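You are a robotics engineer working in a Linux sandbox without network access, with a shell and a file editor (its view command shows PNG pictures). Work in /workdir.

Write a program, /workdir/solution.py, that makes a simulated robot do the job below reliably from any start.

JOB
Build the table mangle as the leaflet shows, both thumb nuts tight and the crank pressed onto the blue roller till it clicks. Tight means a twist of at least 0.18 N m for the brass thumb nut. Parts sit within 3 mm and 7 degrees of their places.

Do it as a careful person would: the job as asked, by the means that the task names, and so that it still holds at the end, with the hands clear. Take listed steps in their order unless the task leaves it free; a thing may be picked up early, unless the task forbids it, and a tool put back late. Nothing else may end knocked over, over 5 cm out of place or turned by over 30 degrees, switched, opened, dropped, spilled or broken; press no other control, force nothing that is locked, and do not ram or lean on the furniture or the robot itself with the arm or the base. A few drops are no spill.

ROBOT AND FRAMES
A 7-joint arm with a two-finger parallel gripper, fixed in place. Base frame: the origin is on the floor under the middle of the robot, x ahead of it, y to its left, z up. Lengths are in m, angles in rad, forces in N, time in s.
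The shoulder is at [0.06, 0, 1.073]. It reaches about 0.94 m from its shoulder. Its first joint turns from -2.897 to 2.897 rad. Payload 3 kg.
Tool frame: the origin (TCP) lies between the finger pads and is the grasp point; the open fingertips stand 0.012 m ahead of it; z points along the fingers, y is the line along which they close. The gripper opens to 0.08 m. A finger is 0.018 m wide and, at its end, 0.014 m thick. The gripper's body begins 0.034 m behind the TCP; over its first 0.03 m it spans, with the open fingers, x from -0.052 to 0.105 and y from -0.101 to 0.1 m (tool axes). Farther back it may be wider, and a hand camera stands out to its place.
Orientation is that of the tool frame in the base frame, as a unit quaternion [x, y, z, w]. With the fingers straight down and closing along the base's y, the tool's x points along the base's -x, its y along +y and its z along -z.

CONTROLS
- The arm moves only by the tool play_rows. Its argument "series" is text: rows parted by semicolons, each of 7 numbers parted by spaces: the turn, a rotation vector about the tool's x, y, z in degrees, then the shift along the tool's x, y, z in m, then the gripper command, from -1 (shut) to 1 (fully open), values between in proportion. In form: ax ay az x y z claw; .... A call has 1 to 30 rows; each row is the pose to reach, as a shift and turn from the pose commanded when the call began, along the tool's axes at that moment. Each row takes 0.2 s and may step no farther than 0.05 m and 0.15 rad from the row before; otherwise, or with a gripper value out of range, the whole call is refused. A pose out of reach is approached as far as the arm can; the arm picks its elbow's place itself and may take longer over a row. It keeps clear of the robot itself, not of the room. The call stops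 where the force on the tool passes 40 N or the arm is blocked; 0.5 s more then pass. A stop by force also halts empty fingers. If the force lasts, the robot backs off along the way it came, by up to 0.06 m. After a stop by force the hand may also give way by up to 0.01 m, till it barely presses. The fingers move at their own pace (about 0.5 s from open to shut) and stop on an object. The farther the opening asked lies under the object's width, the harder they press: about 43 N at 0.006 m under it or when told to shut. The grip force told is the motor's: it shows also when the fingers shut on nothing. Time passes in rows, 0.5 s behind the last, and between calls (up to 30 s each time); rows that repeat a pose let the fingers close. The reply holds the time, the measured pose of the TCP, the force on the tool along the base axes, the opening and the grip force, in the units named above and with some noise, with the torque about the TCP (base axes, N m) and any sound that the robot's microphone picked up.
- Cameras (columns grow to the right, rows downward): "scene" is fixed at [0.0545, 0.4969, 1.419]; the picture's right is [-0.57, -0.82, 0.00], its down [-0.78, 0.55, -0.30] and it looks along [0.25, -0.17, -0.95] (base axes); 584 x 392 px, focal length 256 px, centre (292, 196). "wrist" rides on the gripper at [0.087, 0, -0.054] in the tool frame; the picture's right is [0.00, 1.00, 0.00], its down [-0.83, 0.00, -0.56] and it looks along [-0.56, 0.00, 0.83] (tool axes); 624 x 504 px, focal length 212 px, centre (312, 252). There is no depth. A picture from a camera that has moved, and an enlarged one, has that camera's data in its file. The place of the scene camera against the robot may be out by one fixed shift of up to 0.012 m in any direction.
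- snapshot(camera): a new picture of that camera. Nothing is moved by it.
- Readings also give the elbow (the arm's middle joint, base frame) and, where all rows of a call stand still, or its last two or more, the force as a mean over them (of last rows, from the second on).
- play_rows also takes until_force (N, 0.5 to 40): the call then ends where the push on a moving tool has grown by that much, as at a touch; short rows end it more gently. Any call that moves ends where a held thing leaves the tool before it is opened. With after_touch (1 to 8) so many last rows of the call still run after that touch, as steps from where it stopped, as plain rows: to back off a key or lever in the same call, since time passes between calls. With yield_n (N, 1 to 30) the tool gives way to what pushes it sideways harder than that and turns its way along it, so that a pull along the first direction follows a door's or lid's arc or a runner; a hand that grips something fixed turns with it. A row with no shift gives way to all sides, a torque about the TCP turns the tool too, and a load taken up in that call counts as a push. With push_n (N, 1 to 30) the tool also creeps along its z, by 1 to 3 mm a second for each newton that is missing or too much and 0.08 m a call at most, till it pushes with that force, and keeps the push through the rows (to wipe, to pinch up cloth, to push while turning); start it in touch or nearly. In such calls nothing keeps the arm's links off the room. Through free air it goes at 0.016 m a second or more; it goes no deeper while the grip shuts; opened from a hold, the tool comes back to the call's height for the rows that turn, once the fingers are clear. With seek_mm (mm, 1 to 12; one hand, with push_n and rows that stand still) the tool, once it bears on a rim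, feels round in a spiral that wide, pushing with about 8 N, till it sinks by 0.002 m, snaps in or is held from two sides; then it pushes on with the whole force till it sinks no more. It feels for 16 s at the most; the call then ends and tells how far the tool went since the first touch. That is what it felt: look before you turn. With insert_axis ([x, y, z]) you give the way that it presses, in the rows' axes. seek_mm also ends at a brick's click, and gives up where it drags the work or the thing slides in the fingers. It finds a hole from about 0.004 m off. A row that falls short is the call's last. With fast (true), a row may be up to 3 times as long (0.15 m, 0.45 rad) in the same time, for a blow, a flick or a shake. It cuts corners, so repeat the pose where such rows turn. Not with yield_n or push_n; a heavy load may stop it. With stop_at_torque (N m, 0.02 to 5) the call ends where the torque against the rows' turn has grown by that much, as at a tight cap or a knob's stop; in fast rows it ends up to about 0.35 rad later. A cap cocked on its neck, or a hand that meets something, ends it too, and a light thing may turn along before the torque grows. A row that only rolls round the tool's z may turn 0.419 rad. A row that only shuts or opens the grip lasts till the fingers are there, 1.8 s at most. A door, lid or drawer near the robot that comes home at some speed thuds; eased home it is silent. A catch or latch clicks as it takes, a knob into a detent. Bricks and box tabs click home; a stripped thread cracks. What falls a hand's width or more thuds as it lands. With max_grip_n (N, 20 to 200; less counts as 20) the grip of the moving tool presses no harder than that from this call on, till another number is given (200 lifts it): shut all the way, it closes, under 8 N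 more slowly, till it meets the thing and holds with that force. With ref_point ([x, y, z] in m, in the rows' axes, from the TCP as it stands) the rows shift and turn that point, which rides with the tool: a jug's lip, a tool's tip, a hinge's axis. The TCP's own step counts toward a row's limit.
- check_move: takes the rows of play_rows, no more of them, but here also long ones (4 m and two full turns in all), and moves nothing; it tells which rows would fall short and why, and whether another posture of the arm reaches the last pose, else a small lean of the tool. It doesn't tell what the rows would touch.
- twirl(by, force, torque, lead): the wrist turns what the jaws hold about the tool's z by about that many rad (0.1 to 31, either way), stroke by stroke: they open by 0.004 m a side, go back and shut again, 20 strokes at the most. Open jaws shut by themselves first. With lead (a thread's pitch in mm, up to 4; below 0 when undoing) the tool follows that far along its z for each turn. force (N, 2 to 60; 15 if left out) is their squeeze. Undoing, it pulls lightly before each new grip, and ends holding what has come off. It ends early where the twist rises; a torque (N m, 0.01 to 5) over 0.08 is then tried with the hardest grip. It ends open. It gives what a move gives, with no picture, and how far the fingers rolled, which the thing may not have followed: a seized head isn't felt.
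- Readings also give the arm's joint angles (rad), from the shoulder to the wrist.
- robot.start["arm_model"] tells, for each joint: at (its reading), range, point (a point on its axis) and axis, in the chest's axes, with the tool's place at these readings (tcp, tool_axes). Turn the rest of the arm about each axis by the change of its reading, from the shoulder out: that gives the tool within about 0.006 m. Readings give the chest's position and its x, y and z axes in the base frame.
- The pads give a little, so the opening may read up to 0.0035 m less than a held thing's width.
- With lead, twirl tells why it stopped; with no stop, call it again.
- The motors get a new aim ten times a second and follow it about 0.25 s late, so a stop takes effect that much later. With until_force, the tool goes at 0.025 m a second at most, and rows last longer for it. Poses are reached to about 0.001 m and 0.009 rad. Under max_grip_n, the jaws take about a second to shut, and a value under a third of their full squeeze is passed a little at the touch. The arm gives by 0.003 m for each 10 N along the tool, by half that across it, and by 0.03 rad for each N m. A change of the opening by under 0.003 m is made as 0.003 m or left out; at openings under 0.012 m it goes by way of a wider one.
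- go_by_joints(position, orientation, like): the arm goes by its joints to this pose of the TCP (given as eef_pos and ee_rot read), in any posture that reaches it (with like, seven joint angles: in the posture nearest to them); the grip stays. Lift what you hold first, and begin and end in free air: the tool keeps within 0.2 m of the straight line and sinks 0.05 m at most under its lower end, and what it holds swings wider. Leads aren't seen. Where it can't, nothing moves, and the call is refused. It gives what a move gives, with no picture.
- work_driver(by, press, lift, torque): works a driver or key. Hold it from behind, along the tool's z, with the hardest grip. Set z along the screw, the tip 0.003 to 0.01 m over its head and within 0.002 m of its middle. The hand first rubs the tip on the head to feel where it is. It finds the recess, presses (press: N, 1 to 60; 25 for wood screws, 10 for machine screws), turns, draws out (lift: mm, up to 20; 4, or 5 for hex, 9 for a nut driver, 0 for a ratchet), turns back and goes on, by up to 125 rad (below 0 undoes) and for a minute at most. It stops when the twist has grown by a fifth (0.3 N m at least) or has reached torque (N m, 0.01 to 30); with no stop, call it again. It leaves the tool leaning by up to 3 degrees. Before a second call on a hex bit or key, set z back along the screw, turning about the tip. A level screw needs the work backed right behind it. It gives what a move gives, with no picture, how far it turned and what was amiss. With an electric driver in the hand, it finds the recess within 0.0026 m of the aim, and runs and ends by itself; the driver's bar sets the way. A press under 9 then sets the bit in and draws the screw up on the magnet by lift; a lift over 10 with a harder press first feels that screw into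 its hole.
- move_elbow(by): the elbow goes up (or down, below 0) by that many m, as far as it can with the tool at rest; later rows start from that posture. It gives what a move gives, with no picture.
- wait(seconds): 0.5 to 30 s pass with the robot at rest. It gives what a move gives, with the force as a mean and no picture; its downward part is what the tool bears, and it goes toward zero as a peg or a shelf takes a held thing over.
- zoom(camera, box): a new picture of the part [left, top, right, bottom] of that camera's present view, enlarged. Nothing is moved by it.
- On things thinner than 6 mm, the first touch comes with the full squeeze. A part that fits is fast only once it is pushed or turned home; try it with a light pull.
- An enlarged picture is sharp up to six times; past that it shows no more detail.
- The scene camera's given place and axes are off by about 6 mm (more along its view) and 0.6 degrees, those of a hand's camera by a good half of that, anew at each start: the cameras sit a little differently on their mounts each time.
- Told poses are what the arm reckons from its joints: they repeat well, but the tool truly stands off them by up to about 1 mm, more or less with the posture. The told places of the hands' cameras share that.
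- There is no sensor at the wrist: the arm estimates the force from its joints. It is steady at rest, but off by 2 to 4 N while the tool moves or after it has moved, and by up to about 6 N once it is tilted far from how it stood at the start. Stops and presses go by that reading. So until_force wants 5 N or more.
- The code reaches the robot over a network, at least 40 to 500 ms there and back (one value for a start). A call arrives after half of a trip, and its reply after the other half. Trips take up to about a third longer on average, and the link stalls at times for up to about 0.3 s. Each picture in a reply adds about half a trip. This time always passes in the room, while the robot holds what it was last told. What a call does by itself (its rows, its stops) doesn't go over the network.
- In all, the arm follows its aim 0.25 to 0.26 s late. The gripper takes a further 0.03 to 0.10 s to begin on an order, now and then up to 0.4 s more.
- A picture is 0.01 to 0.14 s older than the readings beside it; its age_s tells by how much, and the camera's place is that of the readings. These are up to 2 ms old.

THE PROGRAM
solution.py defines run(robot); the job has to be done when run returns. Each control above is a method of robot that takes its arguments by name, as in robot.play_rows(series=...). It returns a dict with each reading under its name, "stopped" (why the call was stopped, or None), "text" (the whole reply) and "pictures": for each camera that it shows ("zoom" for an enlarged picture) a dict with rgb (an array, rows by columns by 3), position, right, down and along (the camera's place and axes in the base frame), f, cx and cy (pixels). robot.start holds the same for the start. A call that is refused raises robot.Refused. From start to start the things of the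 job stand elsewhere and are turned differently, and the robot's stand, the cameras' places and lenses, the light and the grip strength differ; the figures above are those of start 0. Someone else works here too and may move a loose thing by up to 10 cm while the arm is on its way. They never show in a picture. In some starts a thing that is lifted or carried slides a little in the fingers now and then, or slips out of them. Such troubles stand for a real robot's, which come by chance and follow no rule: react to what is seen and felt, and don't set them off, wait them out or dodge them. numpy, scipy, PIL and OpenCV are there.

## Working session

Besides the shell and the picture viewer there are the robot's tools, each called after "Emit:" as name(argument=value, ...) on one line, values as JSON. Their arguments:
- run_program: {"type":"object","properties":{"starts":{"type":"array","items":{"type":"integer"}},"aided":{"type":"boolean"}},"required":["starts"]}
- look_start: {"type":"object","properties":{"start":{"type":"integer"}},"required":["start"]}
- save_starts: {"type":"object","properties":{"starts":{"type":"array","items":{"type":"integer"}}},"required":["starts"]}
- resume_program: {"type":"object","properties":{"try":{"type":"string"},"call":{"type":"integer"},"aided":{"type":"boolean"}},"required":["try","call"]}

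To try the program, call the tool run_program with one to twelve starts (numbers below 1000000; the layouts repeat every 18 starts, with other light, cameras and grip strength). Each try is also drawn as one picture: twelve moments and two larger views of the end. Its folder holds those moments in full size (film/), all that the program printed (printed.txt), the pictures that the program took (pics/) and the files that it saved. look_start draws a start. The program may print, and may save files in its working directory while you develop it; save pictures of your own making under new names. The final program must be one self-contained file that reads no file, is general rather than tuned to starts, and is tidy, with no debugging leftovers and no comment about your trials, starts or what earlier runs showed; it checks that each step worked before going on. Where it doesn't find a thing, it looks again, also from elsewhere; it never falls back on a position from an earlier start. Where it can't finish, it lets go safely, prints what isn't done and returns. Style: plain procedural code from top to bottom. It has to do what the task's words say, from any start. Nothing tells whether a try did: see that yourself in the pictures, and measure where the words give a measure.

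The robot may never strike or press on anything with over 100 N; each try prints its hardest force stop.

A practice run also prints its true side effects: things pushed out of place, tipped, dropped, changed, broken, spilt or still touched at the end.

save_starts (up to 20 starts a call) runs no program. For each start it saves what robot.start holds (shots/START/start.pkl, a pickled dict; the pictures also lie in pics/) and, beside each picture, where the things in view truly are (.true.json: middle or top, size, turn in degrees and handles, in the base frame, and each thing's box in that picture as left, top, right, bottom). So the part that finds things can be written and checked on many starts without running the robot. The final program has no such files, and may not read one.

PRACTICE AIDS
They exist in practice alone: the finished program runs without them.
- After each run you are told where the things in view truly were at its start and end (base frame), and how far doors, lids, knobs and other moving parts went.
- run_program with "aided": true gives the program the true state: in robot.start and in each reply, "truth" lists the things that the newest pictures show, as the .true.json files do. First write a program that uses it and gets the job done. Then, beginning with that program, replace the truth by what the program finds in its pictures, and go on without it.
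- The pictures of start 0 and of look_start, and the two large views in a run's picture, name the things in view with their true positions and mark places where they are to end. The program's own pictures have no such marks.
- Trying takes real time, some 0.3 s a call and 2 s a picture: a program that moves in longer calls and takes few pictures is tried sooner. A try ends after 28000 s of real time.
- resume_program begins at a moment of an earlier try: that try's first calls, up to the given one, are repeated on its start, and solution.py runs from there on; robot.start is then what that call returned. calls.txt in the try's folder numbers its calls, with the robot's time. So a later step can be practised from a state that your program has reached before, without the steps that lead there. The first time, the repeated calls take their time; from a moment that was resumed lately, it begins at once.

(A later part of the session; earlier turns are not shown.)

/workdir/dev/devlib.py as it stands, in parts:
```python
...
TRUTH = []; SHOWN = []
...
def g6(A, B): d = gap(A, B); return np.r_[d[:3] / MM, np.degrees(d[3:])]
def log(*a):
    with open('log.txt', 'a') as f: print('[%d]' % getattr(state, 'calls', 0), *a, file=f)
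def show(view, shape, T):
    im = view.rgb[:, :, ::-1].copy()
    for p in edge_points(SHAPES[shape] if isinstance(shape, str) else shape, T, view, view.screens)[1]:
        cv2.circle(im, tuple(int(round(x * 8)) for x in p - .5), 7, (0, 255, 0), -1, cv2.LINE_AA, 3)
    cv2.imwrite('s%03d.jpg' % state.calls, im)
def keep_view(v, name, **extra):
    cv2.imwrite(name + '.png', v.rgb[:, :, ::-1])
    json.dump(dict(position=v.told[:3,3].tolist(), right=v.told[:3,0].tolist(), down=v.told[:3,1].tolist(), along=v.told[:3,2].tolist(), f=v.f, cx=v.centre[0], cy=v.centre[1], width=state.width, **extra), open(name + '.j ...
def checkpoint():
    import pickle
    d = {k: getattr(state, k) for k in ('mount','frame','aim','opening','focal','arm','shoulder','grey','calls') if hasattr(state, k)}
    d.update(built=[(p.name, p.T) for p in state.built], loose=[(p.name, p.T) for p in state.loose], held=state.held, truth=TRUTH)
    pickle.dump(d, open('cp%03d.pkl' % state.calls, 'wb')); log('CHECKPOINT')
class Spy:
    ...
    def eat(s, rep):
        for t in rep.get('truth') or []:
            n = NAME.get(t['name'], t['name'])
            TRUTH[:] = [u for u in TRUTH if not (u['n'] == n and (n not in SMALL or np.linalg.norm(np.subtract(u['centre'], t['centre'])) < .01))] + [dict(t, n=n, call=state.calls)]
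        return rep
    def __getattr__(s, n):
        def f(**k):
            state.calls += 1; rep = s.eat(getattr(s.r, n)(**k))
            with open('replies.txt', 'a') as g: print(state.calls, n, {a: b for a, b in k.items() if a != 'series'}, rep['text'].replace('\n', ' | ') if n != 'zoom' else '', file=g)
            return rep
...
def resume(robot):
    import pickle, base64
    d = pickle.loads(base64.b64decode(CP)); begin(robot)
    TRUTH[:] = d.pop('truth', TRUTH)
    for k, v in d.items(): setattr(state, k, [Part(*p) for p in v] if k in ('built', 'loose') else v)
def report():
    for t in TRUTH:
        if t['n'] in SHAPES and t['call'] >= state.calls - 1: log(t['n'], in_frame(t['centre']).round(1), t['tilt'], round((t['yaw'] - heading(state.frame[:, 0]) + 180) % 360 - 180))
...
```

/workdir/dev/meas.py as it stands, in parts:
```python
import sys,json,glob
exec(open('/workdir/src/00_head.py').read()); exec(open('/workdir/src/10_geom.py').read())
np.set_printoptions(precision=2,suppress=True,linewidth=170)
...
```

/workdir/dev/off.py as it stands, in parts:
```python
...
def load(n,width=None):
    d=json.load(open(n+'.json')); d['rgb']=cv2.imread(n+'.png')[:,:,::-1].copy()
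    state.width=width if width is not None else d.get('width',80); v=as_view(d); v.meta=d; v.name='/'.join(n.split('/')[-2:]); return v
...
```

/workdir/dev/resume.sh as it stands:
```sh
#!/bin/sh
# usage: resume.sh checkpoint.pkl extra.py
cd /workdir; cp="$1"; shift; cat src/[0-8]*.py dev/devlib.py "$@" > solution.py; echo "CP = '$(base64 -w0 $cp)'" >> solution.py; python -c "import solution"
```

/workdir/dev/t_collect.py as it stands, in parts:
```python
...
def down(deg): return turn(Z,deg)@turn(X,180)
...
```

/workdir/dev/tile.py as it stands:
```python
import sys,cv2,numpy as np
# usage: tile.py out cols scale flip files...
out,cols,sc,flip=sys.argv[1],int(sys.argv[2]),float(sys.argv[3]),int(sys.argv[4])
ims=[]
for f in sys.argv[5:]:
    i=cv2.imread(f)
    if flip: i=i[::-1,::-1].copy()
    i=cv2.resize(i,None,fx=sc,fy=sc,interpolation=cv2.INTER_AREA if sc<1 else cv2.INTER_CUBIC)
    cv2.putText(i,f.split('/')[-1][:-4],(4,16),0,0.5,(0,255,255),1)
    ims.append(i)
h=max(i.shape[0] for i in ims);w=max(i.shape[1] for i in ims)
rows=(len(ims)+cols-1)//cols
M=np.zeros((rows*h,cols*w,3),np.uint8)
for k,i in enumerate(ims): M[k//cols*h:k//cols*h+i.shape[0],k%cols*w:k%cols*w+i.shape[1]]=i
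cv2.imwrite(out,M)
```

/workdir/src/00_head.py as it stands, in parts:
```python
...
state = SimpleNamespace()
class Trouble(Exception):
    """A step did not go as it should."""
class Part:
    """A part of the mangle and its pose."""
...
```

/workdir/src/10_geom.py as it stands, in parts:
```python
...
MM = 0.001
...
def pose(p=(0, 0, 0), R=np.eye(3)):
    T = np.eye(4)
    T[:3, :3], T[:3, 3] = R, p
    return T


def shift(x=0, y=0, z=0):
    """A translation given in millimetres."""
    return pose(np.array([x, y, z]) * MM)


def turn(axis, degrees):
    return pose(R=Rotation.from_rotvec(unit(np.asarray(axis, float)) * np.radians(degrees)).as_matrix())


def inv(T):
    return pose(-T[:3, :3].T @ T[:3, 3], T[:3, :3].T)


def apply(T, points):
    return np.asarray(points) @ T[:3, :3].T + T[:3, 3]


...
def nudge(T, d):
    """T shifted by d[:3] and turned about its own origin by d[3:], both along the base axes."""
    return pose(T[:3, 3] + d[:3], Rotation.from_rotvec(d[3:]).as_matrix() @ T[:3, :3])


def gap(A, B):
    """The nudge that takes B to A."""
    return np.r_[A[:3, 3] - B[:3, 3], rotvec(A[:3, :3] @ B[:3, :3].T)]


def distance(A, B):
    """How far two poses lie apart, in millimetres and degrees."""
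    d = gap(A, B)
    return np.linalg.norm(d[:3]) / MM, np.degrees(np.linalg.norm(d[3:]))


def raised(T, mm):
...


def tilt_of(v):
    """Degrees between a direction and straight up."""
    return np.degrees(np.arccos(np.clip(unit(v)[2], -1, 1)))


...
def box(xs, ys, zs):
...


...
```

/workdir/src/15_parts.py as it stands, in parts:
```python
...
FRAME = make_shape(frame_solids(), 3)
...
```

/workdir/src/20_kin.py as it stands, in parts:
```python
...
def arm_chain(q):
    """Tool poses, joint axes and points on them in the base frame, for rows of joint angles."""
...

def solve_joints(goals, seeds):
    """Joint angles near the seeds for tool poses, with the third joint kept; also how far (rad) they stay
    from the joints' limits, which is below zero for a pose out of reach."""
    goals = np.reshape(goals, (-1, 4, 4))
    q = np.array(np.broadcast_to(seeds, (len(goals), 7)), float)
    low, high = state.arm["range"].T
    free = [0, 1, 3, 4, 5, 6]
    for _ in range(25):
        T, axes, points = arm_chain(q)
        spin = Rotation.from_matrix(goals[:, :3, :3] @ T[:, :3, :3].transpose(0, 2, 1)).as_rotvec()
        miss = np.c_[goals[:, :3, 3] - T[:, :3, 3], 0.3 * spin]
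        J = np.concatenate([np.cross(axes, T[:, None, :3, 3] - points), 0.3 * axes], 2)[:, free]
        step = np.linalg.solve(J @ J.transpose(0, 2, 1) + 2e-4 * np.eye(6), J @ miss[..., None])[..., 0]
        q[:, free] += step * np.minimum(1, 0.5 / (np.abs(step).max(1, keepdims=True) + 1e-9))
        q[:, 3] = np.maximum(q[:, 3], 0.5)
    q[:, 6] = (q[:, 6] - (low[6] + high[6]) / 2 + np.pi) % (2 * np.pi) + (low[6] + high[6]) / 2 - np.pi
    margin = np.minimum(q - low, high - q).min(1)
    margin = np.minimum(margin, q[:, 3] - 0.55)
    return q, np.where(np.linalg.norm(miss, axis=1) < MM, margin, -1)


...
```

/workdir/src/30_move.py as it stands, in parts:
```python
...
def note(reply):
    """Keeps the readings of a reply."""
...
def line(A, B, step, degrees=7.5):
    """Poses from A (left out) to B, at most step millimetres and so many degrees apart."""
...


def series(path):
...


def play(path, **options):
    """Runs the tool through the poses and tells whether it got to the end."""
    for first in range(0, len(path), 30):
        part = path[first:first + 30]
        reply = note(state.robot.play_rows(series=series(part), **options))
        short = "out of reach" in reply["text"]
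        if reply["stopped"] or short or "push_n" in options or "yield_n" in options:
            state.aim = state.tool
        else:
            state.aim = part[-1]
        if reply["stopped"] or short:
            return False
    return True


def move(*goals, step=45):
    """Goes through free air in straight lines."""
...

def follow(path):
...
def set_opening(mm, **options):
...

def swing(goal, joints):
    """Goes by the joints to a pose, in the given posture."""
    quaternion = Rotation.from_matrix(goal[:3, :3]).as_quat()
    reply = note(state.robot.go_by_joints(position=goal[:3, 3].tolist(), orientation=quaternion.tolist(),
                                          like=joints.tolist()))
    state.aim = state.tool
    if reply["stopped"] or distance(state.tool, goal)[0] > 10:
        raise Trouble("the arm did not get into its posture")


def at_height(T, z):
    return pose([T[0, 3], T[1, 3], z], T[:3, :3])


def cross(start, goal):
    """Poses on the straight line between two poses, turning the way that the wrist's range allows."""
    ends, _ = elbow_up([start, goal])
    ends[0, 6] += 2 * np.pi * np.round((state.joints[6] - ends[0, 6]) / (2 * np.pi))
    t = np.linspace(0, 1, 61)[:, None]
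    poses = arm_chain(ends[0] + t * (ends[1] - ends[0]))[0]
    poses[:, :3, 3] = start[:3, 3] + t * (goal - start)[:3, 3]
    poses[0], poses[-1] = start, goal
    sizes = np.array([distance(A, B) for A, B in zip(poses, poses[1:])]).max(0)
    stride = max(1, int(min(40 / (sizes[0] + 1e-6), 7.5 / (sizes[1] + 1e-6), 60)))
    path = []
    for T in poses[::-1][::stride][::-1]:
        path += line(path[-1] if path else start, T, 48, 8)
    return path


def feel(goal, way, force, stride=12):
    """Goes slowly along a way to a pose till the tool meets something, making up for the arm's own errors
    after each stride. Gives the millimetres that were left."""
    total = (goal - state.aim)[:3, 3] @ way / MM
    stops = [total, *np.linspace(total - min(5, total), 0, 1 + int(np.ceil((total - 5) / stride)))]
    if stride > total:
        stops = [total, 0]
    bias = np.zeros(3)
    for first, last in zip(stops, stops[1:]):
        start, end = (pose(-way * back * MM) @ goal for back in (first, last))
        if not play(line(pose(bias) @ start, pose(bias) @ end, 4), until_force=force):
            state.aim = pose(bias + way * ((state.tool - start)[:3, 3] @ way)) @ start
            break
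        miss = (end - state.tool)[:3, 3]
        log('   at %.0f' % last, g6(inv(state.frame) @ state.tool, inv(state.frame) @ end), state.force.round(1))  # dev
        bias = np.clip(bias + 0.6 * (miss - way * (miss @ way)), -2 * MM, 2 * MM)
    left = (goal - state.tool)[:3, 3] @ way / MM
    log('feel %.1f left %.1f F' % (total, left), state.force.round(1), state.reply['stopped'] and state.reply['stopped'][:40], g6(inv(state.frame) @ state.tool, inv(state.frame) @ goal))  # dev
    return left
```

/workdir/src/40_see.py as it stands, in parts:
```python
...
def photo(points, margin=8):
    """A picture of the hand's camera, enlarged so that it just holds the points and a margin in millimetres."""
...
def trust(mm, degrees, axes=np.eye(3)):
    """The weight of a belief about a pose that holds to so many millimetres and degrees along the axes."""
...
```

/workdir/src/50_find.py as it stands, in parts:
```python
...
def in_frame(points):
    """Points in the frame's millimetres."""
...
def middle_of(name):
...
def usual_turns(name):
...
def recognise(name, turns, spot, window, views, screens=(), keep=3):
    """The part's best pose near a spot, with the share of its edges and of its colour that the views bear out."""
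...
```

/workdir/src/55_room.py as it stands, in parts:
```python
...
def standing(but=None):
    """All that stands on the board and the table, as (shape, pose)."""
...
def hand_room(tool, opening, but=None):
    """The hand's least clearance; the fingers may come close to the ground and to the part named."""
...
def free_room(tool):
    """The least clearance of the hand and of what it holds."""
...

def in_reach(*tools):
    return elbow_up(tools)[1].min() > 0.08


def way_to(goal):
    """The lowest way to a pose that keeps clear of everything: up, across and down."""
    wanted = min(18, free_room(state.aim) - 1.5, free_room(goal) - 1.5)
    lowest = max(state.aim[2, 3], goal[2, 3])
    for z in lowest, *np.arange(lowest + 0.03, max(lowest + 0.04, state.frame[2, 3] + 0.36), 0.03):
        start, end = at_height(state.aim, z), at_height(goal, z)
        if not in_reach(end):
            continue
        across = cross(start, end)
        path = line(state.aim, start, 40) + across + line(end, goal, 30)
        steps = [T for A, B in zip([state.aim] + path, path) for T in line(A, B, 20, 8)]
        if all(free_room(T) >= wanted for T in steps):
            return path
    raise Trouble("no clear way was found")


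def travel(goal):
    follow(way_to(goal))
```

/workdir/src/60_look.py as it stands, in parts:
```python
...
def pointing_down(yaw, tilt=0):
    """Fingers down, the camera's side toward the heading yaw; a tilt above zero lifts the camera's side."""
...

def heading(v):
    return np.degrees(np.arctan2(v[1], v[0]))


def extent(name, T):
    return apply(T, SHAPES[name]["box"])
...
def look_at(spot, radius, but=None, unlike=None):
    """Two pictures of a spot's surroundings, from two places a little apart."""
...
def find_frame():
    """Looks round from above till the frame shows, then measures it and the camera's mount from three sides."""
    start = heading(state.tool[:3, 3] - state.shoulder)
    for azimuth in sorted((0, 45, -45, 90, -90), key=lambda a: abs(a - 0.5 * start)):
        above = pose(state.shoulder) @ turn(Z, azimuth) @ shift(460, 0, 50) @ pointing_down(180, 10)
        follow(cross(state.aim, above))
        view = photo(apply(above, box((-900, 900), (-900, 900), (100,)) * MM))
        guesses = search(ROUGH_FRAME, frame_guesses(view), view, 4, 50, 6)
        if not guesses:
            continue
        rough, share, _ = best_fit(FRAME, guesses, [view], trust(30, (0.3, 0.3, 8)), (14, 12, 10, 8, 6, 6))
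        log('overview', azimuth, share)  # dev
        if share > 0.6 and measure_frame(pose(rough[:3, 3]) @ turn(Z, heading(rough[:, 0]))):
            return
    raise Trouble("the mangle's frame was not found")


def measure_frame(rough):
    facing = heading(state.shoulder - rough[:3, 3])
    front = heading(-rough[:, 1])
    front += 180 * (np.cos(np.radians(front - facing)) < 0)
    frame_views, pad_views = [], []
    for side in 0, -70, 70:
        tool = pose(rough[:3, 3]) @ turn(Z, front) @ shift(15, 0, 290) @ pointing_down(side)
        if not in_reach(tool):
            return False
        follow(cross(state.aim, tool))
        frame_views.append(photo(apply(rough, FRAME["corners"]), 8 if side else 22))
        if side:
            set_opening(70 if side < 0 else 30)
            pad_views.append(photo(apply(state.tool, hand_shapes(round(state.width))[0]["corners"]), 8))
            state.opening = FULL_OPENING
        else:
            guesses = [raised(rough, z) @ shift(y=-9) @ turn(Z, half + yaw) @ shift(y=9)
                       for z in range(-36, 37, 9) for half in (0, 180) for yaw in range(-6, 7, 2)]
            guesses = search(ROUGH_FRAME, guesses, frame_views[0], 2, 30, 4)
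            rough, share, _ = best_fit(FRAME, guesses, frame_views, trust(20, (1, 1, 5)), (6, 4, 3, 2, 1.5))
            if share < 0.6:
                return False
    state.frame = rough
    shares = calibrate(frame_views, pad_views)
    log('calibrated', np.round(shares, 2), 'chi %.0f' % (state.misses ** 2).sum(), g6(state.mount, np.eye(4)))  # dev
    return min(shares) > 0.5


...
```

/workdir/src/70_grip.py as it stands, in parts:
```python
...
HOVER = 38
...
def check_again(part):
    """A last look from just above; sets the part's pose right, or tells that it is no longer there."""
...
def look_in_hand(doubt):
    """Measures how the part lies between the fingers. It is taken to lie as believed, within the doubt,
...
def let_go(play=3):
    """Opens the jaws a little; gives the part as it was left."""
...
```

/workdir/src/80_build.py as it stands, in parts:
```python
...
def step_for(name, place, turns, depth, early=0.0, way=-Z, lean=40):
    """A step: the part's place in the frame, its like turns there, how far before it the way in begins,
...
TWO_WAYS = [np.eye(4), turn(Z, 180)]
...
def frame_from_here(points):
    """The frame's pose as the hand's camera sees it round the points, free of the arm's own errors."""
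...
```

```bash
cd /workdir && head -c 900 runs/013_start7/calls.txt; echo; ls runs/013_start7 runs/013_start7/pics | head -40; wc -l runs/0{12,13,14,15,16,17,18,19,20,21,22,23}*/replies.txt
```

```text
1 2.6 s play_rows
2 2.8 s zoom
3 6.3 s play_rows
4 6.5 s zoom
5 9.8 s play_rows
6 10.0 s zoom
7 11.1 s play_rows
8 11.3 s zoom
9 16.3 s play_rows
10 16.4 s zoom
11 17.6 s play_rows
12 17.8 s zoom
13 22.6 s play_rows
14 22.8 s zoom
15 25.6 s play_rows
16 25.8 s zoom
17 28.6 s play_rows
18 28.7 s zoom
19 32.4 s play_rows
20 32.6 s zoom
21 34.2 s play_rows
22 34.4 s zoom
23 43.2 s play_rows
24 43.4 s zoom
25 44.6 s play_rows
26 46.9 s play_rows
27 48.4 s play_rows
28 50.3 s play_rows
29 50.5 s zoom
30 53.7 s play_rows
31 53.9 s zoom
32 54.7 s zoom
33 55.9 s play_rows
34 56.9 s play_rows
35 58.0 s play_rows
36 59.0 s play_rows
37 65.7 s play_rows
38 67.0 s play_rows
39 68.0 s play_rows
40 70.7 s play_rows
41 74.5 s play_rows
42 74.6 s zoom
43 76.0 s play_rows
44 76.2 s zoom
45 84.2 s play_rows
46 85.5 s play_rows
47 85.6 s zoom
48 86.8 s play_rows
49 89.1 s play_rows
50 90.2 s play_rows
51 9
runs/013_start7:
cal.npy
calls.txt
cp018.pkl
cp040.pkl
end.json
end.png
film
film.png
log.txt
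pics
printed.txt
replies.txt
s022.jpg
s024.jpg
s029.jpg
s031.jpg
s032.jpg
s044.jpg
s047.jpg
s052.jpg
s054.jpg
s055.jpg
solution.py
truth.json
wide0.json
wide0.png
wide1.json
wide1.png
wide2.json
wide2.png

runs/013_start7/pics:
000_scene.json
000_scene.png
000_wrist.json
000_wrist.png
002_zoom.json
002_zoom.png
005_zoom.json
    31 runs/012_start7/replies.txt
    64 runs/013_start7/replies.txt
    91 runs/014_start7/replies.txt
    63 runs/015_start7/replies.txt
    41 runs/016_start7/replies.txt
    33 runs/017_start7/replies.txt
    81 runs/018_start7/replies.txt
    74 runs/019_start7/replies.txt
    24 runs/020_start7/replies.txt
     8 runs/021_start7/replies.txt
    54 runs/022_start7/replies.txt
    46 runs/023_start7/replies.txt
   610 total
```

```bash
cd /workdir && cp -r src src_s3 && python - <<'E'
import re
p='src/20_kin.py'; s=open(p).read()
a=s.index('def solve_joints')
s=s[:a]+'''def solve_joints(goals, seeds, rounds=25, elbow=0.0):
    """Joint angles near the seeds for tool poses; also how far (rad) they stay from the joints' limits, which is
    below zero for a pose out of reach. The third joint moves as freely as elbow says."""
    goals = np.reshape(goals, (-1, 4, 4))
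    q = np.array(np.broadcast_to(seeds, (len(goals), 7)), float)
    freedom = np.array([1, 1, elbow, 1, 1, 1, 1])[:, None]
    for _ in range(rounds):
        T, axes, points = arm_chain(q)
        spin = Rotation.from_matrix(goals[:, :3, :3] @ T[:, :3, :3].transpose(0, 2, 1)).as_rotvec()
        miss = np.c_[goals[:, :3, 3] - T[:, :3, 3], 0.3 * spin]
        J = np.concatenate([np.cross(axes, T[:, None, :3, 3] - points), 0.3 * axes], 2) * freedom
        step = np.linalg.solve(J @ J.transpose(0, 2, 1) + 2e-4 * np.eye(7), J @ miss[..., None])[..., 0]
        q += step * np.minimum(1, 0.5 / (np.abs(step).max(1, keepdims=True) + 1e-9))
        q[:, 3] = np.maximum(q[:, 3], 0.5)
    return q, np.where(np.linalg.norm(miss, axis=1) < 2 * MM, 1, -1)


def joint_margin(q):
    low, high = state.arm["range"].T
    return np.minimum(np.minimum(q - low, high - q).min(-1), q[..., 3] - 0.55)


def elbow_up(goals, wrist_roll=0):
    """Joint angles with the elbow up for tool poses, and their margins to the limits."""
    goals = np.reshape(goals, (-1, 4, 4))
    wrist = goals[:, :3, 3] - 0.2 * goals[:, :3, 2] - state.shoulder
    seeds = np.tile([0, 0.4, 0, 2.0, wrist_roll, 0.75, 0], (len(goals), 1))
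    seeds[:, 0] = np.arctan2(wrist[:, 1], wrist[:, 0])
    seeds[:, 6] = seeds[:, 0] - np.arctan2(-goals[:, 0, 1], goals[:, 1, 1]) - wrist_roll
    q, reached = solve_joints(goals, seeds)
    middle = state.arm["range"][6].mean()
    q[:, 6] = (q[:, 6] - middle + np.pi) % (2 * np.pi) + middle - np.pi
    return q, np.minimum(reached, joint_margin(q))


def reach_margins(goals):
    """The margins for tool poses; where the tool leans far, the wrist may be rolled over to either side."""
    goals = np.reshape(goals, (-1, 4, 4))
    q, margins = elbow_up(goals)
    for roll in (-2, 2) if (goals[:, 2, 2] > -0.6).any() else ():
        margins = np.maximum(margins, elbow_up(goals, roll)[1])
    return q, margins


def track(path, q):
    """Follows tool poses with the least motion of the joints; gives the last angles and the least margin."""
    least = 1
    for goal in path:
        (q,), (reached,) = solve_joints(goal, q, 4, 1)
        least = min(least, reached, joint_margin(q))
    return q, least
'''
open(p,'w').write(s)

p='src/30_move.py'; s=open(p).read()
a=s.index('def cross'); b=s.index('def feel')
s=s[:a]+'''def crossings(start, goal):
    """The two straight ways between two poses, turning about the vertical one way and the other; the shorter first."""
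    spin = (heading(goal[:, 1]) - heading(start[:, 1]) + 180) % 360 - 180
    for spin in spin, spin - np.copysign(360, spin):
        unspun = goal @ pose(R=goal[:3, :3].T) @ turn(Z, -spin) @ pose(R=goal[:3, :3])
        mm, degrees = distance(start, unspun)
        count = int(np.ceil(max(mm / 45, np.hypot(spin, degrees) / 7.8, 1)))
        steps = [(nudge(start, gap(unspun, start) * t), t * spin) for t in np.arange(1, count + 1) / count]
        yield [nudge(T, np.r_[0, 0, 0, 0, 0, np.radians(angle)]) for T, angle in steps]


'''+s[b:]
open(p,'w').write(s)

p='src/10_geom.py'; s=open(p).read()
s=s.replace('''def tilt_of(v):''','''def heading(v):
    return np.degrees(np.arctan2(v[1], v[0]))


def tilt_of(v):''')
open(p,'w').write(s)

p='src/60_look.py'; s=open(p).read()
s=s.replace('''def heading(v):
    return np.degrees(np.arctan2(v[1], v[0]))


''','')
s=s.replace("follow(cross(state.aim, above))","glide(above)").replace("follow(cross(state.aim, tool))","glide(tool)")
open(p,'w').write(s)

p='src/55_room.py'; s=open(p).read()
a=s.index('def in_reach')
s=s[:a]+'''def in_reach(*tools):
    return reach_margins(tools)[1].min() > 0.08


def arm_follows(path):
    """Whether the arm can follow a path from its present posture."""
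    if track(path, state.joints)[1] < -0.2:
        return False
    rows = path[::-1][::1 + len(path) // 30][::-1]
    text = state.robot.check_move(series=series(rows))["text"]
    if "every row is in reach" not in text: log('check_move', track(path, state.joints)[1], text[:300])  # dev
    return "every row is in reach" in text


def glide(goal):
    """Goes straight to a pose, well above everything."""
    for path in crossings(state.aim, goal):
        if arm_follows(path):
            return follow(path)
    raise Trouble("the arm cannot get to a pose")


def way_to(goal):
    """The lowest way to a pose that keeps clear of everything: up, across and down."""
    wanted = min(18, free_room(state.aim) - 1.5, free_room(goal) - 1.5)
    lowest = max(state.aim[2, 3], goal[2, 3])
    for z in lowest, *np.arange(lowest + 0.03, max(lowest + 0.04, state.frame[2, 3] + 0.36), 0.03):
        start, end = at_height(state.aim, z), at_height(goal, z)
        for across in crossings(start, end) if in_reach(end) else ():
            path = line(state.aim, start, 40) + across + line(end, goal, 30)
            steps = [T for A, B in zip([state.aim] + path, path) for T in line(A, B, 20, 8)]
            if track(path, state.joints)[1] > -0.2 and all(free_room(T) >= wanted for T in steps) and arm_follows(path):
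                return path
    raise Trouble("no clear way was found")


def travel(goal):
    follow(way_to(goal))
'''
open(p,'w').write(s)

p='dev/devlib.py'; s=open(p).read()
s=s.replace('''            state.calls += 1; rep = s.eat(getattr(s.r, n)(**k))
''','''            state.calls += 1; q0 = getattr(state, 'joints', None); rep = s.eat(getattr(s.r, n)(**k))
            if n == 'play_rows' and not rep['stopped']:
                with open('paths.txt', 'a') as g: print(json.dumps([q0.tolist(), state.aim.tolist(), k['series'], rep['joint angles']]), file=g)
''')
open(p,'w').write(s)
E
cat > dev/t_x.py <<'E'
def peek(name, pts):
    v = photo(pts, 10); keep_view(v, name)
    log(name, in_frame(state.tool[:3, 3]), state.force, state.joints, [(t['n'][:6], in_frame(t['centre']).round(1).tolist(), t['tilt'], t['yaw']) for t in TRUTH if t['call'] == state.calls and t['n'] in ('feed shelf',)])
def run(robot):
    robot = Spy(robot); state.debug = 0; resume(robot)
    state.built.append(Part('crank', state.frame @ shift(124.5, 0, 89) @ turn(X, -90)))
    step = step_for('feed shelf', shift(0, -52, 12), TWO_WAYS, 20)
    part = [p for p in state.loose if p.name == step.name][0]
    spot = apply(part.T, middle_of(part.name))
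    views = look_at(spot, 110, part)
    T, e, c = recognise(step.name, usual_turns(step.name), spot, 10, views, standing(part))
    log('seen %.2f %.2f' % (e, c), g6(T, part.T)); show(views[1], part.name, T); part.T = T
    best = None
    for side in 0, 180:
        for leg in -1, 1:
            rel = shift(leg * 65, 0, 29) @ turn(Z, leg * 25) @ shift(y=-6) @ pointing_down(90, 62)
            tool = part.T @ turn(Z, side) @ rel; seat = state.frame @ step.place @ rel
            room = min(hand_room(tool @ shift(z=-b), 30, part) for b in (0, 15, 40))
            m = reach_margins([tool, tool @ shift(z=-40), seat, raised(seat, 30)])[1]
            log(side, leg, 'room %.1f' % room, m, hand_room(seat, 22))
            score = min(m.min(), .3) if room > 1.5 else -9
            if best is None or score > best[0]: best = score, tool, rel, side
    _, tool, rel, side = best
    state.opening = 30
    travel(tool @ shift(z=-45)); log(state.joints)
    tool = check_again(part) @ tool
    move(tool @ shift(z=-35), step=15)
    log(feel(tool, tool[:3, 2], 8, 40)); peek('pre', extent(part.name, part.T))
    set_opening(0); log('gripped', state.width, state.force)
    state.loose.remove(part)
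    state.held = SimpleNamespace(name=part.name, width=16, T=inv(state.tool) @ part.T @ turn(Z, side))
    look_in_hand(trust((1, 1, 0.2), (0.2, 0.2, 1))); peek('held', extent(part.name, part.T))
    move(raised(state.aim, HOVER), step=8)
    look_in_hand(trust(.3, .5)); peek('lifted', extent(part.name, state.tool @ state.held.T))
    checkpoint()
    travel(state.frame @ shift(0, -100, 45) @ inv(state.held.T)); log(state.joints)
    look_in_hand(trust(.3, .5)); peek('front', apply(state.frame, box((-120, 120), (-130, 0), (0, 100)) * MM))
    frame = frame_from_here(box((-110, 110), (-70, -20), (10, 60)))
    checkpoint()
    seated = frame @ step.place @ inv(state.held.T)
    move(raised(seated, 24), step=15); log(state.joints, g6(state.tool, raised(seated, 24)))
    look_in_hand(trust(.1, .2)); peek('over', extent(part.name, state.tool @ state.held.T))
    seated = frame @ step.place @ inv(state.held.T)
    left = feel(raised(seated, -1.5), -Z, 8); peek('down', extent(part.name, state.tool @ state.held.T))
    checkpoint()
    if left < 4:
        let_go(5); move(state.aim @ shift(z=-45), step=10); peek('off', extent(part.name, state.frame @ step.place))
        state.built.append(Part(step.name, state.frame @ step.place))
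        travel(state.frame @ shift(0, -120, 230) @ pointing_down(-90)); v = photo(apply(state.frame, FRAME['corners'])); keep_view(v, 'end'); log(state.joints)
    report()
E
dev/resume.sh runs/023_start7/cp368.pkl dev/t_x.py
```

```text
(no output)
```

Emit:
resume_program(try="runs/023_start7", call=368, aided=true)

```text
start 7: the program crashed; ended at 918 s after 24 calls; force stops 0; side effects: wr apron is still touched; picture: runs/024_start7/film.png
truly, at the start (base frame, m): table mangle frame middle [0.663, -0.001, 0.808], turned -91.0 degrees; mangle gutter middle [0.49, 0.002, 0.737], turned -91.0 degrees; plain roller middle [0.68, -0.316, 0.748], turned -179.0 degrees; drive roller middle [0.605, -0.326, 0.748], turned 177.0 degrees; brass bearing middle [0.489, 0.314, 0.736], turned -149.0 degrees; black bearing middle [0.573, 0.304, 0.741], turned -174.0 degrees; coil spring middle [0.613, 0.17, 0.741], turned -91.0 degrees; brass bearing middle [0.416, -0.032, 0.736], turned 89.0 degrees; black bearing middle [0.527, 0.134, 0.741], turned 66.0 degrees; coil spring middle [0.446, 0.379, 0.741], turned -155.0 degrees; mangle top bar middle [0.731, 0.244, 0.742], turned -91.0 degrees; feed shelf middle [0.496, 0.232, 0.757], turned 179.0 degrees; brass thumb nut middle [0.614, 0.367, 0.737], turned 87.0 degrees; brass thumb nut middle [0.415, 0.105, 0.737], turned -57.0 degrees; black roller crank middle [0.477, -0.264, 0.739], turned -3.0 degrees; grey work board middle [0.559, -0.029, 0.732], turned -91.0 degrees
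truly, at the end (base frame, m): table mangle frame middle [0.663, 0.0, 0.808], turned -91.0 degrees; mangle gutter middle [0.673, -0.001, 0.749], turned -91.0 degrees; plain roller middle [0.672, 0.0, 0.78], turned -1.0 degrees; drive roller middle [0.672, -0.01, 0.818], turned 179.0 degrees; mangle top bar middle [0.672, -0.001, 0.876], turned 89.0 degrees; feed shelf middle [0.496, 0.232, 0.795], turned 179.0 degrees; brass thumb nut middle [0.694, 0.1, 0.879], turned 51.0 degrees; brass thumb nut middle [0.65, -0.1, 0.879], turned -102.0 degrees; black roller crank middle [0.672, -0.155, 0.79], turned -1.0 degrees; grey work board middle [0.56, -0.029, 0.732], turned -91.0 degrees
Traceback (most recent call last):
  File "solution.py", line 1380, in run
    travel(state.frame @ shift(0, -100, 45) @ inv(state.held.T)); log(state.joints)
    ~~~~~~^^^^^^^^^^^^^^^^^^^^^^^^^^^^^^^^^^^^^^^^^^^^^^^^^^^^^^
  File "solution.py", line 923, in travel
    follow(way_to(goal))
           ~~~~~~^^^^^^
  File "solution.py", line 919, in way_to
    raise Trouble("no clear way was found")
<run_path>.Trouble: no clear way was found
```

```bash
cd /workdir && cat runs/024_start7/log.txt; cd runs/024_start7; python ../../dev/tile.py ../../dev/t.png 3 0.8 0 s37*.jpg s38*.jpg held.png film/*11*.png 2>&1 | tail -1; ls film
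```

```text
[374] seen 0.87 1.00 [ -0.04   0.14  -0.4    0.01  -0.06 179.63]
[374] 0 -1 room 1.7 [0.43 0.33 0.57 0.59] -8.490123893493823
[374] 0 1 room -43.1 [0.92 0.94 0.52 0.54] 7.050633459195928
[374] 180 -1 room 1.7 [0.58 0.37 0.57 0.59] -8.490123893493823
[374] 180 1 room 1.7 [0.89 0.93 0.52 0.54] 7.050633459195928
[376] [0.09 0.4  0.13 2.71 2.24 1.02 0.  ]
[377] hover fit 0.96 [ 1.38  0.41  0.2   0.03 -0.24  0.09]
[379]    at 0 [-1.03  0.49  0.13 -0.29  0.01 -0.19] [ 0.  -3.6 -1.4]
[379] feel 35.0 left -1.0 F [ 0.  -3.6 -1.4] None [-1.03  0.49  0.13 -0.29  0.01 -0.19]
[379] -0.9541248353921592
[380] pre [-226.34 -246.15   28.37] [ 0.  -3.6 -1.4] [ 0.14  0.5   0.16  2.6   2.33  0.99 -0.02] [('feed s', [-229.8, -180.3, 27.7], 0, 179.0)]
[381] gripped 14.5 [ 0.3 -3.2 -1.5]
[382] in hand 0.97/0.97 w 14.5 [-0.53  0.22 -0.25  0.13 -0.1  -0.02] [-0.62  0.16 -0.08  0.13  0.04 -0.01]
[383] held [-225.93 -246.24   28.27] [ 0.3 -3.2 -1.5] [ 0.14  0.5   0.16  2.6   2.33  0.99 -0.02] [('feed s', [-229.8, -180.3, 27.7], 0, 179.0)]
[385] in hand 0.88/0.88 w 14.5 [-0.11 -0.01  0.03 -0.03  0.01  0.02] [-0.11 -0.03  0.08 -0.03  0.07  0.03]
[386] lifted [-226.03 -246.44   66.17] [ 1.9 -1.1 -4.5] [0.14 0.36 0.18 2.65 2.31 0.95 0.06] [('feed s', [-229.8, -180.3, 65.7], 0, 179.0)]
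[386] CHECKPOINT
[387] check_move 0.25169251383025015 would fall short: row 15, 16, 17, 18 (row 15: joint 5, 6 at its end (1 is at the shoulder); short by 0.002 m and 0.96 rad; another posture of the arm reaches the last pose)
[388] check_move 0.23608317244894783 would fall short: row 14, 15, 16, 17, 18 (row 14: joint 5, 6 at its end (1 is at the shoulder); short by 0.002 m and 1.134 rad; another posture of the arm reaches the last pose)
[389] check_move 0.2264520373653558 would fall short: row 15, 16, 17, 18 (row 15: joint 5, 6 at its end (1 is at the shoulder); short by 0.002 m and 0.995 rad; another posture of the arm reaches the last pose)
[390] check_move 0.22282215177232434 would fall short: row 15, 16, 17, 18, 19 (row 15: joint 5, 6 at its end (1 is at the shoulder); short by 0.002 m and 1.187 rad; another posture of the arm reaches the last pose)
[391] check_move 0.22304500294829976 would fall short: row 16, 17, 18, 19, 20 (row 16: joint 5, 6 at its end (1 is at the shoulder); short by 0.002 m and 1.065 rad; another posture of the arm reaches the last pose)
[392] check_move 0.22376806949911776 would fall short: row 16, 17, 18, 19, 20 (row 16: joint 5, 6 at its end (1 is at the shoulder); short by 0.002 m and 1.257 rad; another posture of the arm reaches the last pose)
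00_856s.png
01_856s.png
02_856s.png
03_905s.png
04_905s.png
05_905s.png
06_905s.png
07_905s.png
08_905s.png
09_918s.png
10_918s.png
11_918s.png
```

View /workdir/dev/t.png

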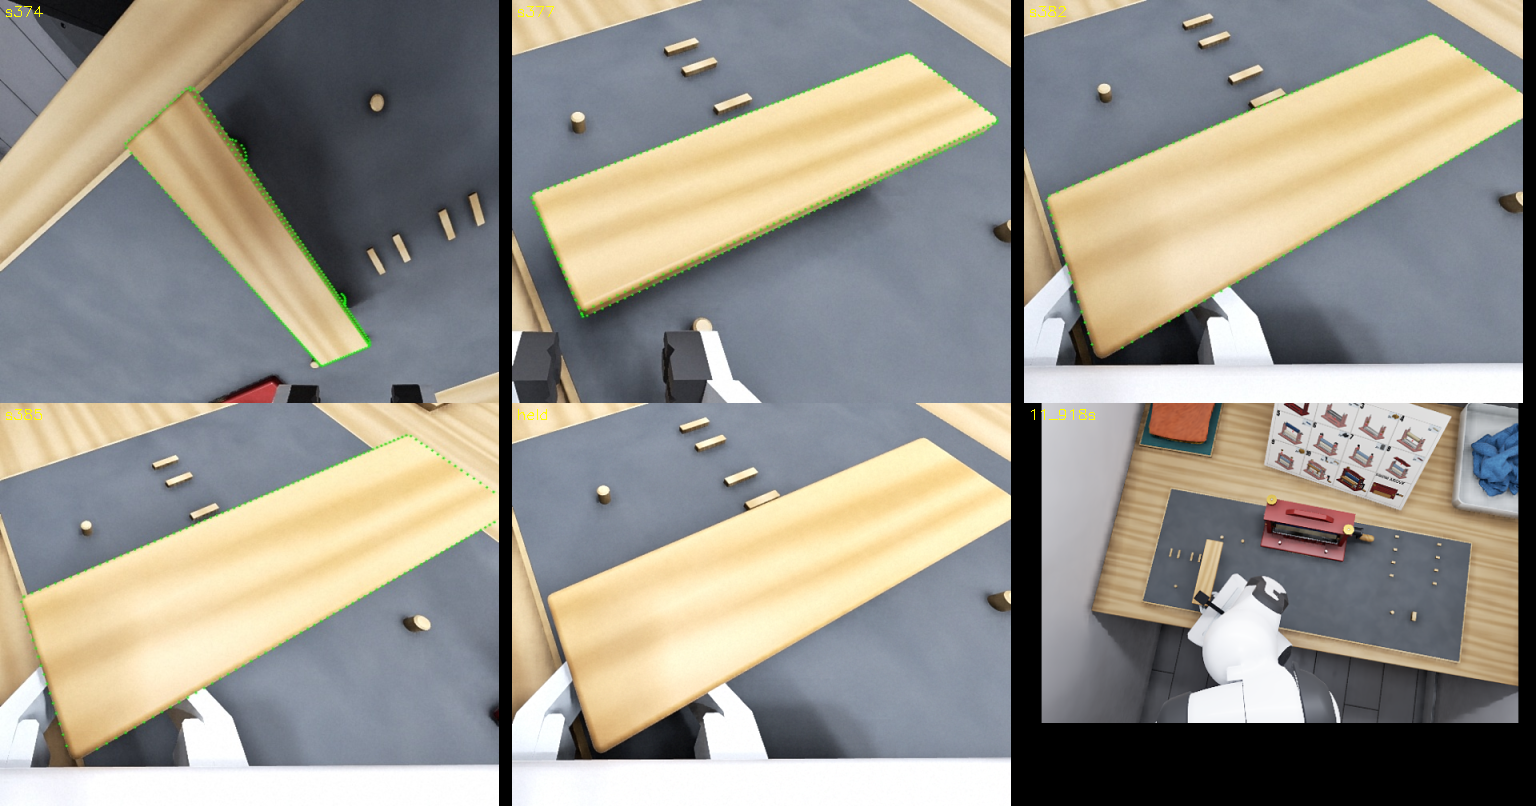

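```bash
cd /workdir && cat >> dev/off.py <<'E'
def log(*a): print(*a)
def restore(f):
    d=pickle.load(open(f,'rb')); d.pop('truth',None)
    for k,v in d.items(): setattr(state,k,[Part(*p) for p in v] if k in('built','loose') else v)
    state.width=state.held.width if state.held else state.opening; state.tool=state.aim
def paths(f):
    for l in open(f):
        q0,aim,ser,q1=json.loads(l); aim=np.array(aim)
        rows=[np.array(r.split(),float) for r in ser.split(';')]
        yield np.array(q0),[aim@pose(r[3:6],Rotation.from_rotvec(np.radians(r[:3])).as_matrix()) for r in rows],np.array(q1)
E
cat > dev/k5.py <<'E'
exec(open('/workdir/dev/off.py').read())
restore('runs/024_start7/cp386.pkl'); state.joints=np.array([0.14,0.36,0.18,2.65,2.31,0.95,0.06])
for q0,P,q1 in paths('runs/024_start7/paths.txt'):
    q,m=track(P,q0); print(len(P),q0,q1,q-q1,'%.2f'%m)
goal=state.frame@shift(0,-100,45)@inv(state.held.T)
for z in np.arange(.83,1.15,.05):
    s,e=at_height(state.aim,z),at_height(goal,z)
    for ac in crossings(s,e):
        path=line(state.aim,s,40)+ac+line(e,goal,30); q,m=track(path,state.joints)
        print('%.2f'%z,len(path),q,'%.2f'%m,'room %.0f'%min(free_room(T) for T in path))
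E
OMP_NUM_THREADS=1 python dev/k5.py
```

```text
13 [-0.07  0.54 -0.21  1.87  0.51  0.87  0.99] [ 0.36  0.1   0.04  2.53 -0.01  0.51  0.93] [ 0.02 -0.   -0.02 -0.    0.    0.   -0.  ] 0.51
4 [ 0.36  0.1   0.04  2.53 -0.01  0.51  0.93] [ 0.44  0.29  0.07  2.24 -0.04  0.61  1.06] [-0. -0.  0.  0. -0. -0. -0.] 0.60
19 [ 0.44  0.29  0.07  2.24 -0.04  0.61  1.06] [0.09 0.4  0.13 2.71 2.24 1.02 0.  ] [-0.01 -0.    0.01 -0.   -0.01 -0.   -0.  ] 0.19
2 [0.09 0.4  0.13 2.71 2.24 1.02 0.  ] [ 0.1   0.42  0.13  2.68  2.26  1.01 -0.  ] [-0.    0.   -0.   -0.   -0.01  0.   -0.  ] 0.36
9 [ 0.1   0.42  0.13  2.68  2.26  1.01 -0.  ] [ 0.14  0.5   0.16  2.6   2.33  0.99 -0.02] [-0.    0.   -0.    0.   -0.01  0.   -0.  ] 0.36
1 [ 0.14  0.5   0.16  2.6   2.33  0.99 -0.02] [ 0.14  0.5   0.16  2.6   2.33  0.99 -0.02] [ 0.    0.   -0.    0.   -0.01  0.   -0.  ] 0.44
6 [ 0.14  0.5   0.16  2.6   2.33  0.99 -0.02] [0.14 0.36 0.18 2.65 2.31 0.95 0.06] [ 0. -0. -0.  0. -0.  0. -0.] 0.38
0.83 14 [ 0.17  0.44  0.12  2.44  4.01  0.93 -0.26] -1.17 room 14
0.83 37 [ 0.31  0.43 -0.02  2.44 -2.26  0.89 -0.23] 0.34 room -13
0.88 18 [ 0.15  0.44  0.13  2.45  4.01  0.94 -0.26] -1.24 room 28
0.88 41 [ 0.16  0.44  0.12  2.44 -2.27  0.93 -0.26] 0.28 room 1
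0.93 21 [ 0.04  0.44  0.24  2.45  4.    0.97 -0.29] -1.32 room 30
0.93 44 [ 0.08  0.44  0.2   2.45 -2.28  0.96 -0.28] 0.25 room 30
0.98 23 [-0.24  0.49  0.5   2.47  3.96  1.06 -0.37] -1.43 room 30
0.98 46 [ 0.06  0.44  0.22  2.45 -2.28  0.96 -0.29] 0.23 room 30
1.03 26 [-1.9  -0.72  2.25  2.36  4.05  0.49  0.15] -1.55 room 30
1.03 49 [ 0.1   0.44  0.18  2.45 -2.28  0.95 -0.28] 0.22 room 30
1.08 30 [-1.61 -1.16  2.02  2.24  3.79  0.16  0.78] -0.93 room 30
1.08 53 [ 0.17  0.44  0.12  2.44 -2.27  0.93 -0.26] 0.22 room 30
1.13 32 [-1.52 -1.38  2.04  2.17  3.31  0.06  1.48] -0.45 room 30
1.13 55 [ 0.23  0.43  0.06  2.44 -2.27  0.91 -0.24] 0.22 room 30
```

```bash
cd /workdir && python - <<'E'
p='src/55_room.py'; s=open(p).read()
a=s.index('def arm_follows')
s=s[:a]+'''def arm_follows(path):
    return track(path, state.joints)[1] > min(0.04, joint_margin(state.joints) - 0.02)


def raise_elbow():
    """The elbow drifts aside as the arm goes to and fro; this brings it up again."""
    upright, margin = elbow_up(state.tool)
    sunk = np.diff(arm_chain([state.joints, upright[0]])[2][:, 3, 2])[0]
    if sunk > 0.012 and margin[0] > 0.1 and abs(state.joints[4]) < 1.5:
        note(state.robot.move_elbow(by=float(sunk)))
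        log('elbow %.3f' % sunk, state.joints, g6(state.tool, state.aim))  # dev


def glide(goal):
    """Goes straight to a pose, well above everything."""
    for path in crossings(state.aim, goal):
        if arm_follows(path):
            return follow(path)
    raise Trouble("the arm cannot get to a pose")


def way_to(goal):
    """The lowest way to a pose that keeps clear of everything: up, across and down."""
    wanted = min(18, free_room(state.aim) - 1.5, free_room(goal) - 1.5)
    lowest = max(state.aim[2, 3], goal[2, 3])
    for z in lowest, *np.arange(lowest + 0.03, max(lowest + 0.04, state.frame[2, 3] + 0.36), 0.03):
        start, end = at_height(state.aim, z), at_height(goal, z)
        for across in crossings(start, end) if in_reach(end) else ():
            path = line(state.aim, start, 40) + across + line(end, goal, 30)
            if arm_follows(path):
                if all(free_room(T) >= wanted for A, B in zip([state.aim] + path, path) for T in line(A, B, 20, 8)):
                    return path
                break
    raise Trouble("no clear way was found")


def travel(goal):
    if free_room(state.aim) > 15:
        raise_elbow()
    follow(way_to(goal))
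'''
open(p,'w').write(s)
p='src/30_move.py'; s=open(p).read()
s=s.replace('''    for first in range(0, len(path), 30):
        part = path[first:first + 30]''','''    for first in range(0, len(path), 22):
        part = path[first:first + 22]''')
a=s.index('def swing'); b=s.index('def at_height')
s=s[:a]+s[b:]
open(p,'w').write(s)
p='dev/t_x.py'; s=open(p).read()
a=s.index("    state.built.append(Part('crank'"); b=s.index("    travel(state.frame @ shift(0, -100, 45)")
s=s[:a]+"    step = step_for('feed shelf', shift(0, -52, 12), TWO_WAYS, 20); part = state.held\n"+s[b:]
open(p,'w').write(s)
E
dev/resume.sh runs/024_start7/cp386.pkl dev/t_x.py
```

```text
(no output)
```

Emit:
resume_program(try="runs/024_start7", call=386, aided=true)

```text
start 7: the program ran to its end; ended at 943 s after 18 calls; force stops 0; side effects: none; picture: runs/025_start7/film.png
truly, at the start (base frame, m): table mangle frame middle [0.663, -0.001, 0.808], turned -91.0 degrees; mangle gutter middle [0.49, 0.002, 0.737], turned -91.0 degrees; plain roller middle [0.68, -0.316, 0.748], turned -179.0 degrees; drive roller middle [0.605, -0.326, 0.748], turned 177.0 degrees; brass bearing middle [0.489, 0.314, 0.736], turned -149.0 degrees; black bearing middle [0.573, 0.304, 0.741], turned -174.0 degrees; coil spring middle [0.613, 0.17, 0.741], turned -91.0 degrees; brass bearing middle [0.416, -0.032, 0.736], turned 89.0 degrees; black bearing middle [0.527, 0.134, 0.741], turned 66.0 degrees; coil spring middle [0.446, 0.379, 0.741], turned -155.0 degrees; mangle top bar middle [0.731, 0.244, 0.742], turned -91.0 degrees; feed shelf middle [0.496, 0.232, 0.757], turned 179.0 degrees; brass thumb nut middle [0.614, 0.367, 0.737], turned 87.0 degrees; brass thumb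 nut middle [0.415, 0.105, 0.737], turned -57.0 degrees; black roller crank middle [0.477, -0.264, 0.739], turned -3.0 degrees; grey work board middle [0.559, -0.029, 0.732], turned -91.0 degrees
truly, at the end (base frame, m): table mangle frame middle [0.663, 0.0, 0.808], turned -91.0 degrees; plain roller middle [0.672, 0.0, 0.78], turned -1.0 degrees; drive roller middle [0.672, -0.01, 0.818], turned 179.0 degrees; brass bearing middle [0.674, 0.1, 0.766], turned -90.0 degrees; black bearing middle [0.675, 0.099, 0.837], turned 89.0 degrees; coil spring middle [0.676, 0.098, 0.851], turned 168.0 degrees; brass bearing middle [0.671, -0.101, 0.766], turned 88.0 degrees; black bearing middle [0.67, -0.099, 0.837], turned 89.0 degrees; coil spring middle [0.668, -0.099, 0.851], turned -125.0 degrees; mangle top bar middle [0.672, -0.001, 0.876], turned 89.0 degrees; feed shelf middle [0.62, 0.001, 0.769], turned 89.0 degrees; brass thumb nut middle [0.694, 0.1, 0.879], turned 51.0 degrees; brass thumb nut middle [0.65, -0.1, 0.879], turned -102.0 degrees; black roller crank middle [0.671, -0.155, 0.79], turned -1.0 degrees; grey work board middle [0.56, -0.029, 0.732], turned -91.0 degrees; mangle leaflet middle [0.913, -0.07, 0.853], turned -100.0 degrees
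```

```bash
cd /workdir && cat runs/025_start7/log.txt; cd runs/025_start7; python ../../dev/tile.py ../../dev/t.png 3 0.8 0 s39*.jpg front.png off.png end.png
```

```text
[388] [ 0.11  0.44  0.17  2.45 -2.28  0.95 -0.28]
[389] in hand 0.97/0.97 w 14.5 [-0.02  0.03 -0.07 -0.09 -0.04  0.04] [-0.07  0.08 -0.23 -0.12 -0.21 -0.  ]
[390] front [ -67.3  -104.15   73.95] [-2.1 -2.1  1.1] [ 0.11  0.44  0.17  2.45 -2.28  0.95 -0.28] [('feed s', [-0.2, -100.4, 73.7], 0, 89.0)]
[391] frame here 0.66 [-0.61  0.82 -1.29 -0.05  0.    0.18]
[391] CHECKPOINT
[392] [ 0.09  0.54  0.15  2.29 -2.29  0.9  -0.33] [-0.22 -0.11 -0.23  0.09  0.12 -0.04]
[393] in hand 0.96/0.96 w 14.5 [-0.08  0.02  0.   -0.04  0.05 -0.02] [-0.26  0.1  -0.07 -0.11 -0.08 -0.13]
[394] over [-67.61 -55.85  63.85] [-2.3 -2.   0.7] [ 0.09  0.54  0.15  2.29 -2.29  0.9  -0.33] [('feed s', [-1.0, -52.4, 62.6], 0, 89.0)]
[395]    at 20 [-0.33  0.64 -0.13 -0.09  0.03 -0.06] [-3.5 -2.7  2. ]
[396]    at 10 [-0.02  0.25  0.35 -0.09  0.03 -0.06] [-3.5 -1.   1.5]
[397]    at 0 [-0.12  0.05  1.63  0.03 -0.16 -0.04] [-5.4 -3.   6.8]
[397] feel 25.4 left 1.6 F [-5.4 -3.   6.8] None [-0.12  0.05  1.63  0.03 -0.16 -0.04]
[398] down [-67.82 -55.56  40.35] [-5.4 -3.   6.8] [ 0.1   0.61  0.15  2.26 -2.32  0.94 -0.29] [('feed s', [-1.0, -51.4, 39.6], 0, 89.0)]
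[398] CHECKPOINT
[401] off [-84.61 -91.94  59.95] [-3.1 -1.2  0.7] [ 0.14  0.51  0.18  2.38 -2.26  0.97 -0.28] [('feed s', [-1.0, -52.4, 39.6], 0, 89.0)]
[404] [-0.06 -0.    0.06  2.39  0.01  0.75  0.02]
[404] gutter [ 0.1  0.6 19.6] 0 0
[404] plain roller [-0.8 -0.4 50.6] 90 90
[404] blue roller [ 9.2 -0.3 88.6] 90 -90
[404] brass bearing [-100.9   -0.1   36.6] 0 1
[404] black bearing [-99.9   0.9 107.6] 5 180
[404] spring [-98.9   1.9 121.6] 5 -101
[404] brass bearing [100.2   0.3  36.6] 0 179
[404] black bearing [ 98.2  -0.8 107.6] 5 180
[404] spring [ 98.2  -2.8 121.6] 5 -34
[404] top bar [  0.2  -0.4 146.6] 0 180
[404] feed shelf [ -1.  -52.4  39.6] 0 180
[404] thumb nut [-101.2   19.9  149.6] 0 142
[404] thumb nut [ 99.5 -20.7 149.6] 0 -11
[404] crank [154.2   1.2  60.6] 90 90
```

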